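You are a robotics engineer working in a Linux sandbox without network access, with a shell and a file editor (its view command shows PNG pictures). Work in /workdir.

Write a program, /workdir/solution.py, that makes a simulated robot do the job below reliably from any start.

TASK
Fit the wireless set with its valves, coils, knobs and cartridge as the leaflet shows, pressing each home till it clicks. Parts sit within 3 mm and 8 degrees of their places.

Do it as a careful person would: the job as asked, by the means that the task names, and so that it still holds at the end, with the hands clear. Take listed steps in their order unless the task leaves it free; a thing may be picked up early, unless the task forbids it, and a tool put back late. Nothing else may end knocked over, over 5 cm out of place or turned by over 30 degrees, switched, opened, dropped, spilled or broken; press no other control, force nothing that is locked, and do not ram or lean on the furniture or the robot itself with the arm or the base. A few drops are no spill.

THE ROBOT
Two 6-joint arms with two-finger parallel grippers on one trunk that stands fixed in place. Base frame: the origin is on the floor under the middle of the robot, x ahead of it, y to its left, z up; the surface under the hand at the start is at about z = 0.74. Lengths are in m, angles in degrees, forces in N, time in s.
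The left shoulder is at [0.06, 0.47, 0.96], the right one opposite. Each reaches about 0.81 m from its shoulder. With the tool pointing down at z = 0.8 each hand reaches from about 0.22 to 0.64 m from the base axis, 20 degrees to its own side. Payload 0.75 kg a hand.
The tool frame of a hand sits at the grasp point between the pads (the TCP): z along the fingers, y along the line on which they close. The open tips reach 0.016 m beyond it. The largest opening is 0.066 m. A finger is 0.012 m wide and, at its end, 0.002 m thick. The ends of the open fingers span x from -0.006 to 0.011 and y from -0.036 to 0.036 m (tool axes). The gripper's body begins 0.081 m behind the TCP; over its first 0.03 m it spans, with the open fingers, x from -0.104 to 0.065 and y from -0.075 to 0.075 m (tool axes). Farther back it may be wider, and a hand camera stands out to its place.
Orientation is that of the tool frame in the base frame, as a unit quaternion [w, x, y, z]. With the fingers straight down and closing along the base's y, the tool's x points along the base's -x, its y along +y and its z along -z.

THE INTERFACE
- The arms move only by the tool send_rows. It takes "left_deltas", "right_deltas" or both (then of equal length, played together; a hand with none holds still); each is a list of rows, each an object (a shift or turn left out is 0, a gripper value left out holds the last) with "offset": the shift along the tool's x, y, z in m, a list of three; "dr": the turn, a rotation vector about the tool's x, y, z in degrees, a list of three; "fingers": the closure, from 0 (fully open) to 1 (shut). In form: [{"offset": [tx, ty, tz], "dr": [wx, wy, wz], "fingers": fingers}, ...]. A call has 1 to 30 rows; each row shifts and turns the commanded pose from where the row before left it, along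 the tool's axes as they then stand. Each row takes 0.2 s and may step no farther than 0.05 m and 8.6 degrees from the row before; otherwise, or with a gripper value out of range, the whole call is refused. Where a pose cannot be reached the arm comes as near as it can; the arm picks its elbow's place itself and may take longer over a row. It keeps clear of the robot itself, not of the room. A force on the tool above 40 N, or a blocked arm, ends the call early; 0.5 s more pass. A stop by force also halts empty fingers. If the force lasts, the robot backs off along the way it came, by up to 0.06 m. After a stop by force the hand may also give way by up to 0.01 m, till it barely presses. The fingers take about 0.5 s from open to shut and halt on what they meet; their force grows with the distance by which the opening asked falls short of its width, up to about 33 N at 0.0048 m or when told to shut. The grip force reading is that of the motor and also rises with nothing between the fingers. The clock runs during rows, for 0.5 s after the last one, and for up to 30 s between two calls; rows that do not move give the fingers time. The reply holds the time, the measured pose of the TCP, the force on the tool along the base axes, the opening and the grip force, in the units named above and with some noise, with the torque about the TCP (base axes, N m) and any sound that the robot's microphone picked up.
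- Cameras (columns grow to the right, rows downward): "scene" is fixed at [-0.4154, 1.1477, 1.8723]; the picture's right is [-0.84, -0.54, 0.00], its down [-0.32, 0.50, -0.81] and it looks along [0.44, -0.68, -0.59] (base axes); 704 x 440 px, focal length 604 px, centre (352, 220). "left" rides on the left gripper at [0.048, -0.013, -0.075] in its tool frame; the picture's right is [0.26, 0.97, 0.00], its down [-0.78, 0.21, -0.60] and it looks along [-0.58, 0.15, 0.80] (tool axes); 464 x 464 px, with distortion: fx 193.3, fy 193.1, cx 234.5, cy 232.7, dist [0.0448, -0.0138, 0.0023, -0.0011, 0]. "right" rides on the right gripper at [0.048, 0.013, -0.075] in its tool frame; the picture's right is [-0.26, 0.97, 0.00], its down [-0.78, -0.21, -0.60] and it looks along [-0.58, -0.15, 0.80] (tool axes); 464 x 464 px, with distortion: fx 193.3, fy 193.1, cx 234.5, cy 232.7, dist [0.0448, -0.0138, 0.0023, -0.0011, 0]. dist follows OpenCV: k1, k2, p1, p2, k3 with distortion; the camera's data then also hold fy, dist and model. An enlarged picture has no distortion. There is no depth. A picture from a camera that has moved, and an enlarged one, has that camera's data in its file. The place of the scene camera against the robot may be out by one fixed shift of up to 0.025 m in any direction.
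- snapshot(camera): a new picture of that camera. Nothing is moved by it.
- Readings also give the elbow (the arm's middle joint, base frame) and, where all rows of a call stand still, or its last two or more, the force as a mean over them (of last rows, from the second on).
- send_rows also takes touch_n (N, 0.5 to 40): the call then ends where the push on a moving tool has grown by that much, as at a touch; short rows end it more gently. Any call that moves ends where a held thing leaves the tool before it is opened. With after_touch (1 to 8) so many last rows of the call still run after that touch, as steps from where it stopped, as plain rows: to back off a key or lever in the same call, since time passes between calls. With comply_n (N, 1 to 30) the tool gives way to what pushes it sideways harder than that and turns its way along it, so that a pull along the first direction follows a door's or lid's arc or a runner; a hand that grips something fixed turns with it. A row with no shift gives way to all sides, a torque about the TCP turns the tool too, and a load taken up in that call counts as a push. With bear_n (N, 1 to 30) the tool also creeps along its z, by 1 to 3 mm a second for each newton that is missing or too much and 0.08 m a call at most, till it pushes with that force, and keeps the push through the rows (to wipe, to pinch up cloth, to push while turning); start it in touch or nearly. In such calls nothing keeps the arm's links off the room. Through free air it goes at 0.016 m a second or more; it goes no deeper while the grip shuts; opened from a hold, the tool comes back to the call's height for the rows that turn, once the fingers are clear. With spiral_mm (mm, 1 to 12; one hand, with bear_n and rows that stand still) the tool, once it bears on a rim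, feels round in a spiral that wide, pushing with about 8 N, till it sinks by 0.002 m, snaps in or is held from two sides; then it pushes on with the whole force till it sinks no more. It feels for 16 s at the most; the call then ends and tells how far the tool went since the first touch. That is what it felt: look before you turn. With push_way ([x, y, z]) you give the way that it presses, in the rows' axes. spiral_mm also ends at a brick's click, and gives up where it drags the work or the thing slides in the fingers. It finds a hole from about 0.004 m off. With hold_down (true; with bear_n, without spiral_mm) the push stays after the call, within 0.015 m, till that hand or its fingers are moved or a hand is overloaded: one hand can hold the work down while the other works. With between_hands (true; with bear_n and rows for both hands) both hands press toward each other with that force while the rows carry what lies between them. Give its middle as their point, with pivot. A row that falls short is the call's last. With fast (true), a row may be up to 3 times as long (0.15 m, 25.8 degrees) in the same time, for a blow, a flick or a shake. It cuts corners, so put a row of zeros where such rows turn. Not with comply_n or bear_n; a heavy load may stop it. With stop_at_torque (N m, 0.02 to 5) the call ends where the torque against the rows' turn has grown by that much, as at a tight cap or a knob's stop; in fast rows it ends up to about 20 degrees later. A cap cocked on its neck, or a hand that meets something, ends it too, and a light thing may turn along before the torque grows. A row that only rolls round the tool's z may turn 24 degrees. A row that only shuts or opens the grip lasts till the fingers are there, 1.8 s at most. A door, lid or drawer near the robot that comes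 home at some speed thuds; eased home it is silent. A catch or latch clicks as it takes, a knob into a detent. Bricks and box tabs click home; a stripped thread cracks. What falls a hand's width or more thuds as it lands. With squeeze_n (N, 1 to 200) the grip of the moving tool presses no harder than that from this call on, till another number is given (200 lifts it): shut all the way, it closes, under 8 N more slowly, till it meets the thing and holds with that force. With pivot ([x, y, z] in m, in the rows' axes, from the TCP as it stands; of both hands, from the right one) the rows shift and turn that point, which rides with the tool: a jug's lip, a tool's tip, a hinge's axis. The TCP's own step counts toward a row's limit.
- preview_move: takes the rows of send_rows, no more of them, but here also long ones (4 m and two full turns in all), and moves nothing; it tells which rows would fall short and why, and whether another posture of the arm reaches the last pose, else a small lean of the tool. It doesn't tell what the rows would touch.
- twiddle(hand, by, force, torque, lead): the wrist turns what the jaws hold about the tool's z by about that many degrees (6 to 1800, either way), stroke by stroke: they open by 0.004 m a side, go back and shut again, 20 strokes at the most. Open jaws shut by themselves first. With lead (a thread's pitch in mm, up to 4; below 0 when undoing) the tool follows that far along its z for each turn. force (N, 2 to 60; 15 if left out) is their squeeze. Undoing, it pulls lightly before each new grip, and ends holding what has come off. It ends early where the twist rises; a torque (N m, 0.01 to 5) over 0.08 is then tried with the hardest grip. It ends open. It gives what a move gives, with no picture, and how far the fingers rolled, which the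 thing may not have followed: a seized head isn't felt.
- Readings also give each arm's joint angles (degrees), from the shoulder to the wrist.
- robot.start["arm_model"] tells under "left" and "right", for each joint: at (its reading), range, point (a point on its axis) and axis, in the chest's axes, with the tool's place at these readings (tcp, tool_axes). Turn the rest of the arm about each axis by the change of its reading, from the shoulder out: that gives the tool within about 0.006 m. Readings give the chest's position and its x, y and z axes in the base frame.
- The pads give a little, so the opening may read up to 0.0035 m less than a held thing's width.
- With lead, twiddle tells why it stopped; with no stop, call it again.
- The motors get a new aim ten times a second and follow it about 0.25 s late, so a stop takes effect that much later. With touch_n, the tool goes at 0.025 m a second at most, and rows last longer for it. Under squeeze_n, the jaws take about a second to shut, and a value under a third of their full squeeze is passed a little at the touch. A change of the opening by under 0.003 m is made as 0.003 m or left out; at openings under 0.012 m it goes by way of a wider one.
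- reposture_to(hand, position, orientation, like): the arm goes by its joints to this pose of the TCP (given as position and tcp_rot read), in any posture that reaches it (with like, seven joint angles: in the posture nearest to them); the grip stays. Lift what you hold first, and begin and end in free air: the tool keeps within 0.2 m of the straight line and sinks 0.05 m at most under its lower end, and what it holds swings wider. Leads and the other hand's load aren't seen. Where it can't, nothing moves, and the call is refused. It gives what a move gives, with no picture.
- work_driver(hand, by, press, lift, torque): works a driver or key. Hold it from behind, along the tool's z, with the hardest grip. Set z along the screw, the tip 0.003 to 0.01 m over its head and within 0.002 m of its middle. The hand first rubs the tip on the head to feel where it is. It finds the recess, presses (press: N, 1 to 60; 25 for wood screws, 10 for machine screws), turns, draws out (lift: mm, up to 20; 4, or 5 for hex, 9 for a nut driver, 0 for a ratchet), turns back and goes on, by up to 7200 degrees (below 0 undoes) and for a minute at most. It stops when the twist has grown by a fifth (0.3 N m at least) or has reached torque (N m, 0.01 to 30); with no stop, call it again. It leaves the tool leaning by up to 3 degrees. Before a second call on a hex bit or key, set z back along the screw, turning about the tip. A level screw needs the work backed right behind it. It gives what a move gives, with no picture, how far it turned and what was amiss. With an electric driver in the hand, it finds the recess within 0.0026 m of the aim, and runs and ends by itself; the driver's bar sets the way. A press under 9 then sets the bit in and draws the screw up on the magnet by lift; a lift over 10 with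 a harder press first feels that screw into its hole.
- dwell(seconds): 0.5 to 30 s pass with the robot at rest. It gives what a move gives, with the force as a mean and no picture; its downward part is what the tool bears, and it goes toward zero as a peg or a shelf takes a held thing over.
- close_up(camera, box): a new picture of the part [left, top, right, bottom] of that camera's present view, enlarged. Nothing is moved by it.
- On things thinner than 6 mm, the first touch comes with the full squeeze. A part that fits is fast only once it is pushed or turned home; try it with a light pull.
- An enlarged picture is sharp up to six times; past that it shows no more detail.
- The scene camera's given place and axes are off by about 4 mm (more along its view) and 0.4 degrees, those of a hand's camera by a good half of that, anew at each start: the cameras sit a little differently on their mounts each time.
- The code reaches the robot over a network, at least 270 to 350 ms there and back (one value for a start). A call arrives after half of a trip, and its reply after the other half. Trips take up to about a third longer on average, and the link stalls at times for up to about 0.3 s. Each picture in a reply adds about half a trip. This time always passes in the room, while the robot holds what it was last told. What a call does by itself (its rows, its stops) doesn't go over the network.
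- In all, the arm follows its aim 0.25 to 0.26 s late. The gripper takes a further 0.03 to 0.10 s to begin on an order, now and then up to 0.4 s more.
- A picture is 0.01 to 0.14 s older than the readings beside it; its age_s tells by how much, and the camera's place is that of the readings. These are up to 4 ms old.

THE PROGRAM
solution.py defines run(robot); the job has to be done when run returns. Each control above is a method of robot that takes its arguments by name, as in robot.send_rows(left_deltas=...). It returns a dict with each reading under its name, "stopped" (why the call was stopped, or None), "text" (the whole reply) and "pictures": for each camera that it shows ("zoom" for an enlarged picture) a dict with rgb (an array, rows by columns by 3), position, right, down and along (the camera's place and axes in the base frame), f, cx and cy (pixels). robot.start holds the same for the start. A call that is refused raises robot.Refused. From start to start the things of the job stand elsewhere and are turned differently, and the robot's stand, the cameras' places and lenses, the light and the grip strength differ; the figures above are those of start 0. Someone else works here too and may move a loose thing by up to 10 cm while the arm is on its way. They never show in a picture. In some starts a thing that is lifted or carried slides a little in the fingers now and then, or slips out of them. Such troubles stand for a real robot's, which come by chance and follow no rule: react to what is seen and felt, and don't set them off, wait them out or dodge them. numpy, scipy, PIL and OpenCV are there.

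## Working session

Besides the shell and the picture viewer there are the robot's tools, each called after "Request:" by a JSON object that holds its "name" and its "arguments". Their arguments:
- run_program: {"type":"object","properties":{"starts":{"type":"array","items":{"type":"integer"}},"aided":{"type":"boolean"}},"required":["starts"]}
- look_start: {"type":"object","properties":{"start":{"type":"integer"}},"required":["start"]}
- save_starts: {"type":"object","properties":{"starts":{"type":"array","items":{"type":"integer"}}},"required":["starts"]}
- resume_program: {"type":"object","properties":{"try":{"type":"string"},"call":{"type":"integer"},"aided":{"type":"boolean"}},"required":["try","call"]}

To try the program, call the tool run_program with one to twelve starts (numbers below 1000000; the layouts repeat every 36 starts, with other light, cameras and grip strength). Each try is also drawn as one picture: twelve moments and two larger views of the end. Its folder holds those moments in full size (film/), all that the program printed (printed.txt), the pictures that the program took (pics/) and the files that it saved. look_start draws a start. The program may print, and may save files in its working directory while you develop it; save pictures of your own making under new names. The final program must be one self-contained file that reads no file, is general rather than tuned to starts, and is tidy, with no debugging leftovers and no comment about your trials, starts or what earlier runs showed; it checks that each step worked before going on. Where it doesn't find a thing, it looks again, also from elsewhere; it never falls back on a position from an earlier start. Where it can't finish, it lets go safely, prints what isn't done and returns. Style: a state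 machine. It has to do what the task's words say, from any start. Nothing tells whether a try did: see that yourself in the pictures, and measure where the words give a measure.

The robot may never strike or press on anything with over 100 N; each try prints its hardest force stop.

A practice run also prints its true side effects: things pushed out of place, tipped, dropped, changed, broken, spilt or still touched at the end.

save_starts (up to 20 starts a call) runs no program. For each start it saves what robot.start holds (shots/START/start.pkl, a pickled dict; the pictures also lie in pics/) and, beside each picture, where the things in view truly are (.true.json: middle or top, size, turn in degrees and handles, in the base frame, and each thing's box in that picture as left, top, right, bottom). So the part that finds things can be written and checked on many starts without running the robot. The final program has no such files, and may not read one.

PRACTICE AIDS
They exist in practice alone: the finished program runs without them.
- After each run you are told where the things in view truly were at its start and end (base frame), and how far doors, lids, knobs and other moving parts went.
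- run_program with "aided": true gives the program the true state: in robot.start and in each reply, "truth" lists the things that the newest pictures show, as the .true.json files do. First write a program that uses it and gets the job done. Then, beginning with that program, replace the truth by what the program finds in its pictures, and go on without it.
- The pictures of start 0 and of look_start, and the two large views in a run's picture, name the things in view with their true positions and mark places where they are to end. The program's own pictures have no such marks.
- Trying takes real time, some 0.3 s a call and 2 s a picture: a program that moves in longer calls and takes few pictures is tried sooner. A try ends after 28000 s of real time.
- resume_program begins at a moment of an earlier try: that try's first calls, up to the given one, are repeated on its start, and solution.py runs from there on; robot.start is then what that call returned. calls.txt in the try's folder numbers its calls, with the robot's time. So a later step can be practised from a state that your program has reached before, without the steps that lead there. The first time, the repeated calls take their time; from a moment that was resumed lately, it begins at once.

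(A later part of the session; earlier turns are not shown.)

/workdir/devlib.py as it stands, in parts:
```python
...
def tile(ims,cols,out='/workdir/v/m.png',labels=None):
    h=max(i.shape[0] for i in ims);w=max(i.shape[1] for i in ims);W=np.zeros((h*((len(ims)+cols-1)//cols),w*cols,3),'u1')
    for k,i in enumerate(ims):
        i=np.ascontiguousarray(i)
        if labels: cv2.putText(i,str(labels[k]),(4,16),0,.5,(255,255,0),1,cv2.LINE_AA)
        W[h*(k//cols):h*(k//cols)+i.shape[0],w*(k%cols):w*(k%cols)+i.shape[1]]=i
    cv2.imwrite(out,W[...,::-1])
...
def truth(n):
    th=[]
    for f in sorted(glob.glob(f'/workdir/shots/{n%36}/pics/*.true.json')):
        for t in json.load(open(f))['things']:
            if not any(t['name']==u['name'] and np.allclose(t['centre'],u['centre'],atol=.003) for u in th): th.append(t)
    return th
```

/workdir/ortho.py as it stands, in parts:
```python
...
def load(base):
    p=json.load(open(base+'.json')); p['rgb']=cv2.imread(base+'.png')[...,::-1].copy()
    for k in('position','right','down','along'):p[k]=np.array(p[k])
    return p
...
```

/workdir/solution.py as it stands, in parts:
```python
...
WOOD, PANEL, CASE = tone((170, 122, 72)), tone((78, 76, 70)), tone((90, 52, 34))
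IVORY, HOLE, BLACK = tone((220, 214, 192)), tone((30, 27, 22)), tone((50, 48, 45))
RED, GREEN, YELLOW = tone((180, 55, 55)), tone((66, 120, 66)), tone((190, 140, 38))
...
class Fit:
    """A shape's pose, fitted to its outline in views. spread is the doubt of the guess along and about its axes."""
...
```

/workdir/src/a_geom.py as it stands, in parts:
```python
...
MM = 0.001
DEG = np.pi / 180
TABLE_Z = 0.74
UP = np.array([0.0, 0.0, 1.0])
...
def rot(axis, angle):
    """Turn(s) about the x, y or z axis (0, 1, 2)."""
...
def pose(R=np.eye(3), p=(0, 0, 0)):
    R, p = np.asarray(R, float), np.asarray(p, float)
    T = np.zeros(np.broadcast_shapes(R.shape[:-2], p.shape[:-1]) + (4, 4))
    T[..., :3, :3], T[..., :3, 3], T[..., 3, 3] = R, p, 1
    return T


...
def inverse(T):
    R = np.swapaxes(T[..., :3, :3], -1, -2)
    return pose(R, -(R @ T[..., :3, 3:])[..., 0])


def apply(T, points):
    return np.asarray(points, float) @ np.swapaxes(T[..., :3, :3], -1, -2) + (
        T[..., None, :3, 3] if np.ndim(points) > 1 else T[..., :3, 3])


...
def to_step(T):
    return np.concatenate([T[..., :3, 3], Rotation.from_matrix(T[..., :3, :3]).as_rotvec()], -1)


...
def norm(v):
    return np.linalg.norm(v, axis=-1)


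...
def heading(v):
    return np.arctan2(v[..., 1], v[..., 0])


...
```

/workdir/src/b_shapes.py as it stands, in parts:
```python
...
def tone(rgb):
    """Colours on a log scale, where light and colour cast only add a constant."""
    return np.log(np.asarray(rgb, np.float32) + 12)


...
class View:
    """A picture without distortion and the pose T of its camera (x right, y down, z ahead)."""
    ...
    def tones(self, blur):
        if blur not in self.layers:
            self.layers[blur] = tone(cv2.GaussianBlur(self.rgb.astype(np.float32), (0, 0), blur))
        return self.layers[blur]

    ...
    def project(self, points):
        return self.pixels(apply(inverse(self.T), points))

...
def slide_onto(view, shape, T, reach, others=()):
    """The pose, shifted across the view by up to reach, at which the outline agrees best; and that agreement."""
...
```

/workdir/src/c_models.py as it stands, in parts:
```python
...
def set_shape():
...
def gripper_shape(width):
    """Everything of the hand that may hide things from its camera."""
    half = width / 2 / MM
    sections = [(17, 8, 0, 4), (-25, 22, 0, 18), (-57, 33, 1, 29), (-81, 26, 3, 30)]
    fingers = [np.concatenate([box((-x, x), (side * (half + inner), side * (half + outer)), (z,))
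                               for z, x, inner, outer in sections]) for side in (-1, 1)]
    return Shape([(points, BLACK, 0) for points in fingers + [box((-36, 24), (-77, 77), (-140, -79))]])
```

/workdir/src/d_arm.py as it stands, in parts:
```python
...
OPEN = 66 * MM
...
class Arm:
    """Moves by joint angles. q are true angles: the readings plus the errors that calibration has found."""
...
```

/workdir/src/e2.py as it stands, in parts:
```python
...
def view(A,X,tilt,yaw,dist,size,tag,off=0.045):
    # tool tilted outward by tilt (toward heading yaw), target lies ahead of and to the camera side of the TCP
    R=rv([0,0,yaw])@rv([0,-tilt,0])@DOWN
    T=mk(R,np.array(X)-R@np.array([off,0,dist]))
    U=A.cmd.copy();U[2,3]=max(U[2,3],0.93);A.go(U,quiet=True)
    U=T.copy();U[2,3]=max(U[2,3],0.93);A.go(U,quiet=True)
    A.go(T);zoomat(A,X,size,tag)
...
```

```bash
cd /workdir && cat >> src/d_arm.py <<'E'


class Calibration:
    """The arms' joint and camera errors and the set's place, from all sightings of the set."""

    ARM_DOUBT = np.r_[np.array([1.5, 1.5, 1.5, 3, 2, 3]) * DEG, [2 * MM] * 3, [0.25 * DEG] * 3]
    MODEL_DOUBT = np.r_[[0.8 * MM] * 3, [0.2 * DEG] * 3]

    def __init__(self, arms):
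        self.arms, self.sightings, self.places = arms, [], []

    @staticmethod
    def standing(place):
        return pose(rot(2, place[..., 2]), place * (1, 1, 0) + TABLE_Z * UP)

    @property
    def T(self):
        return self.standing(self.places[-1])

    def add(self, view, fit, set_moved=False):
        if set_moved or not self.places:
            self.places.append(np.r_[fit.T[:2, 3], heading(fit.T[:3, 0])])
        camera = inverse(fit.T) @ view.T
        R, p = camera[:3, :3], camera[:3, 3]
        carry = np.block([[R, np.cross(p, R.T).T], [np.zeros((3, 3)), R]]) * self.MODEL_DOUBT
        whiten = np.linalg.inv(np.linalg.cholesky(np.linalg.inv(fit.stiffness) + carry @ carry.T))
        self.sightings.append((self.arms.index(view.arm), len(self.places) - 1, view.read, inverse(camera), whiten))
        which, place, read, seen, whiten = (np.array(column) for column in zip(*self.sightings))

        def residuals(x):
            errors = x[:24].reshape(2, 12)
            cameras = np.stack([arm.camera(read, e) for arm, e in zip(self.arms, errors)])[which, np.arange(len(read))]
            miss = to_step(inverse(self.standing(x[24:].reshape(-1, 3)[place])) @ cameras @ seen)
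            miss = (whiten @ miss[..., None])[..., 0]
            miss /= (1 + (norm(miss)[:, None] / 5) ** 2) ** 0.3
            return np.r_[miss.ravel(), (errors / self.ARM_DOUBT).ravel()]

        x = least_squares(residuals, np.concatenate([arm.errors for arm in self.arms] + self.places),
                          x_scale=0.01, max_nfev=30).x
        self.arms[0].errors, self.arms[1].errors, self.places = x[:12], x[12:24], list(x[24:].reshape(-1, 3))
E
cat > surv.py <<'E'
from devlib import *
import time
SET=set_shape();G=gripper_shape(OPEN)
def survey(n,run='013'):
    class Rb: start=pickle.load(open(f'shots/{n%36}/start.pkl','rb'))
    arms={s:Arm(Rb,s) for s in('left','right')};V=[]
    for s,r,b,p in pickle.load(open(f'runs/{run}_start{n}/survey.pkl','rb')):
        v=View({**p,'rgb':cv2.imdecode(p['rgb'],1)});v.arm,v.read=arms[s],r;v.T=v.arm.camera(r,v.arm.errors);V.append(v)
    return arms,[V[i:i+3] for i in range(0,len(V),3)]
def calibrated(n):
    arms,V=survey(n);t=[t for t in truth(n) if t['name']=='wireless set'][0];S0=S=pose(rot(2,t['yaw']*DEG),t['centre'][:2]+[.74]);C=Calibration(list(arms.values()));done=set()
    for rep in range(2):
      for k,vs in enumerate(V):
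        if k in done: continue
        for v in vs: v.T=v.arm.camera(v.read,v.arm.errors)
        v=vs[0];O=[(G,v.T@inverse(v.arm.mount))]
        T,sc=slide_onto(v,SET,S,.04 if rep==0 else .01,O);f=Fit([v],SET,S,[.03]*3+[.08]*3,O,reach=.015 if rep==0 else .006,start=T);f=Fit([v],SET,S,[.03]*3+[.08]*3,O,reach=.006,start=f.T);f=Fit(vs,SET,f.T,[.03]*3+[.08]*3,O,reach=.003)
        if f.support>.75 and f.count>200: C.add(v,f);done.add(k);S=C.T
    for vs in V:
        for v in vs: v.T=v.arm.camera(v.read,v.arm.errors)
    e=to_step(inverse(S0)@S);print(n,sorted(done),(e[:2]/MM).round(1),(e[5]/DEG).round(1),[(a.errors/np.r_[[DEG]*6,[MM]*3,[DEG]*3]).round(1)[:9].tolist() for a in arms.values()])
    return arms,V,S
def ortho(v,z,res=.002):
    X,Y=np.meshgrid(np.arange(.82,.14,-res),np.arange(.56,-.8,-res),indexing='ij');P=np.stack([X,Y,0*X+z],-1);u=v.project(P.reshape(-1,3)).reshape(X.shape+(2,)).astype('f4')
    m=np.ones(v.rgb.shape[:2],'u1');P0=v.T@inverse(v.arm.mount)
    for k in(0,1): cv2.fillConvexPoly(m,cv2.convexHull(v.project(apply(P0,G.corners[16*k:16*k+12])).astype('i4')),0)
    ok=cv2.remap(m,u,None,cv2.INTER_NEAREST)*(apply(inverse(v.T),P.reshape(-1,3))[:,2].reshape(X.shape)>.02);d=P-v.T[:3,3]
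    return cv2.remap(v.rgb,u,None,cv2.INTER_LINEAR),ok*(-d[...,2]/norm(d)**2)**1*(v.f/195)**.2
if __name__=='__main__':
  ims=[]
  for n in(0,2,12,17,24,27):
    arms,V,S=calibrated(n);O=[ortho(v,.755) for vs in V for v in vs];W=np.array([w for _,w in O]);I=np.array([i for i,_ in O]);im=np.take_along_axis(I,W.argmax(0)[None,...,None],0)[0]*(W.max(0)>0)[...,None].astype('u1')
    for t in truth(n): cv2.drawMarker(im,(int((.56-t['centre'][1])/.002+.5),int((.82-t['centre'][0])/.002+.5)),(0,255,255),0,5)
    ims.append(im)
  tile(ims,2)
E
python surv.py
```

```text
0 [0, 1, 3, 4, 5, 7] [-0.5 10.5] -0.4 [[1.3, 0.2, 0.0, -2.8, -2.0, -0.1, -0.2, -1.1, 0.1], [-0.6, 0.2, -0.3, 1.5, -1.9, -3.2, 0.0, 0.1, -0.1]]
2 [0, 1, 4, 5, 6, 7] [2. 6.] -0.5 [[-0.2, 0.5, -0.1, -2.6, -2.0, 0.7, -0.2, 0.2, 0.7], [-0.6, -0.3, 1.9, 0.1, -1.0, 3.3, 0.6, -0.4, 0.2]]
12 [0, 1, 4, 5, 6] [7. 4.] -0.9 [[-0.6, 0.6, 0.3, 1.0, -2.3, 3.4, -1.3, 0.2, 0.2], [-0.1, 0.2, 0.9, -2.4, -1.2, 1.2, -0.0, -0.4, 0.1]]
17 [4, 5, 6, 7] [-1.6  5.8] 0.7 [[0.0, 0.0, 0.0, 0.0, 0.0, 0.0, 0.0, 0.0, 0.0], [-0.0, 0.4, 0.1, 0.6, -1.9, 2.6, 0.9, -0.6, -0.2]]
24 [0, 1, 3, 4, 5, 7] [-5.5 -4.4] -1.2 [[-0.7, 0.4, -0.3, 0.4, -1.6, -3.1, -0.4, -1.1, 0.2], [-1.4, 0.2, 1.2, 1.5, -0.3, -0.2, 0.0, -0.8, -0.3]]
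27 [0, 1, 3, 4, 5, 7] [-1.7  4.8] 0.4 [[0.0, 0.0, 0.9, 0.9, -2.6, 0.1, -1.0, -0.3, 0.3], [0.4, 0.4, -0.4, -0.3, -1.2, -3.0, 1.6, 0.3, -0.4]]
```

View /workdir/v/m.png

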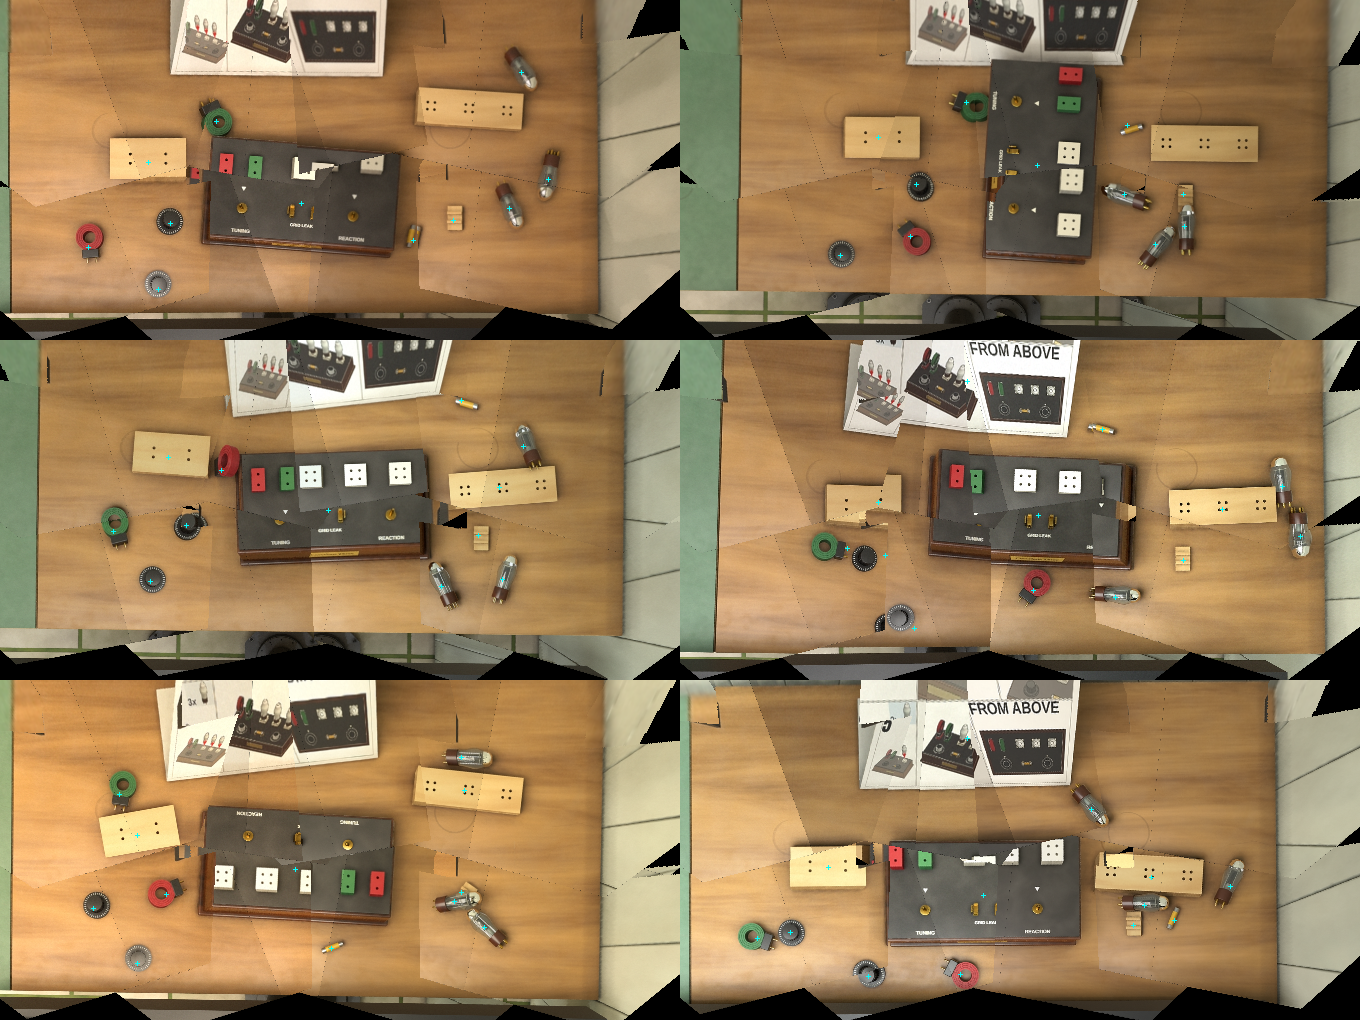

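```bash
cd /workdir && cat > t.py <<'E'
from surv import *
PAL=[('wood',WOOD,.07,.12,.3,(160,110,60)),('pine',PINE,.05,.10,.2,(255,230,160)),('red',RED,.25,.15,.5,(255,0,0)),('green',GREEN,.2,.2,.5,(0,255,0)),('yellow',YELLOW,.12,.25,.5,(255,255,0)),('brown',BROWN,.15,.12,.35,(150,0,150)),
('grey',tone((85,82,76)),.09,.12,.55,(0,90,255)),('white',IVORY,.07,.1,.2,(255,255,255))]
M=np.array([[1,-1,0],[0,1,-1],[1/3]*3]).T
def classes(v):
    t=v.tones(.7)@M;w=WOOD@M;near=(np.abs(t[...,0]-w[0])<.15)&(np.abs(t[...,1]-w[1])<.2)&(t[...,2]>w[2]-.6)
    c=np.median(t[near],0)-w if near.mean()>.03 else np.zeros(3);print(c.round(2),end='')
    t=t-c;L=np.stack([np.exp(-.5*(((t-p[1]@M)/p[2:5])**2).sum(-1))for p in PAL],-1);return L/(L.sum(-1,keepdims=True)+.003)
ims=[]
for n,k,j in((0,5,1),(0,7,1),(2,6,2),(12,1,2),(17,3,0),(24,7,0),(27,7,0),(27,0,0)):
    arms,V=survey(n);v=V[k][j];ims+=[v.rgb,(classes(v)@np.array([p[5] for p in PAL])).astype('u1')]
tile(ims,4)
E
python t.py
```

```text
[ 0.02  0.   -0.14][ 0.01 -0.01 -0.08][-0.03 -0.05 -0.15][-0.04 -0.    0.04][-0.05 -0.08  0.18][-0.03  0.02  0.1 ][-0.05 -0.05  0.04][-0.08 -0.09  0.16]
```

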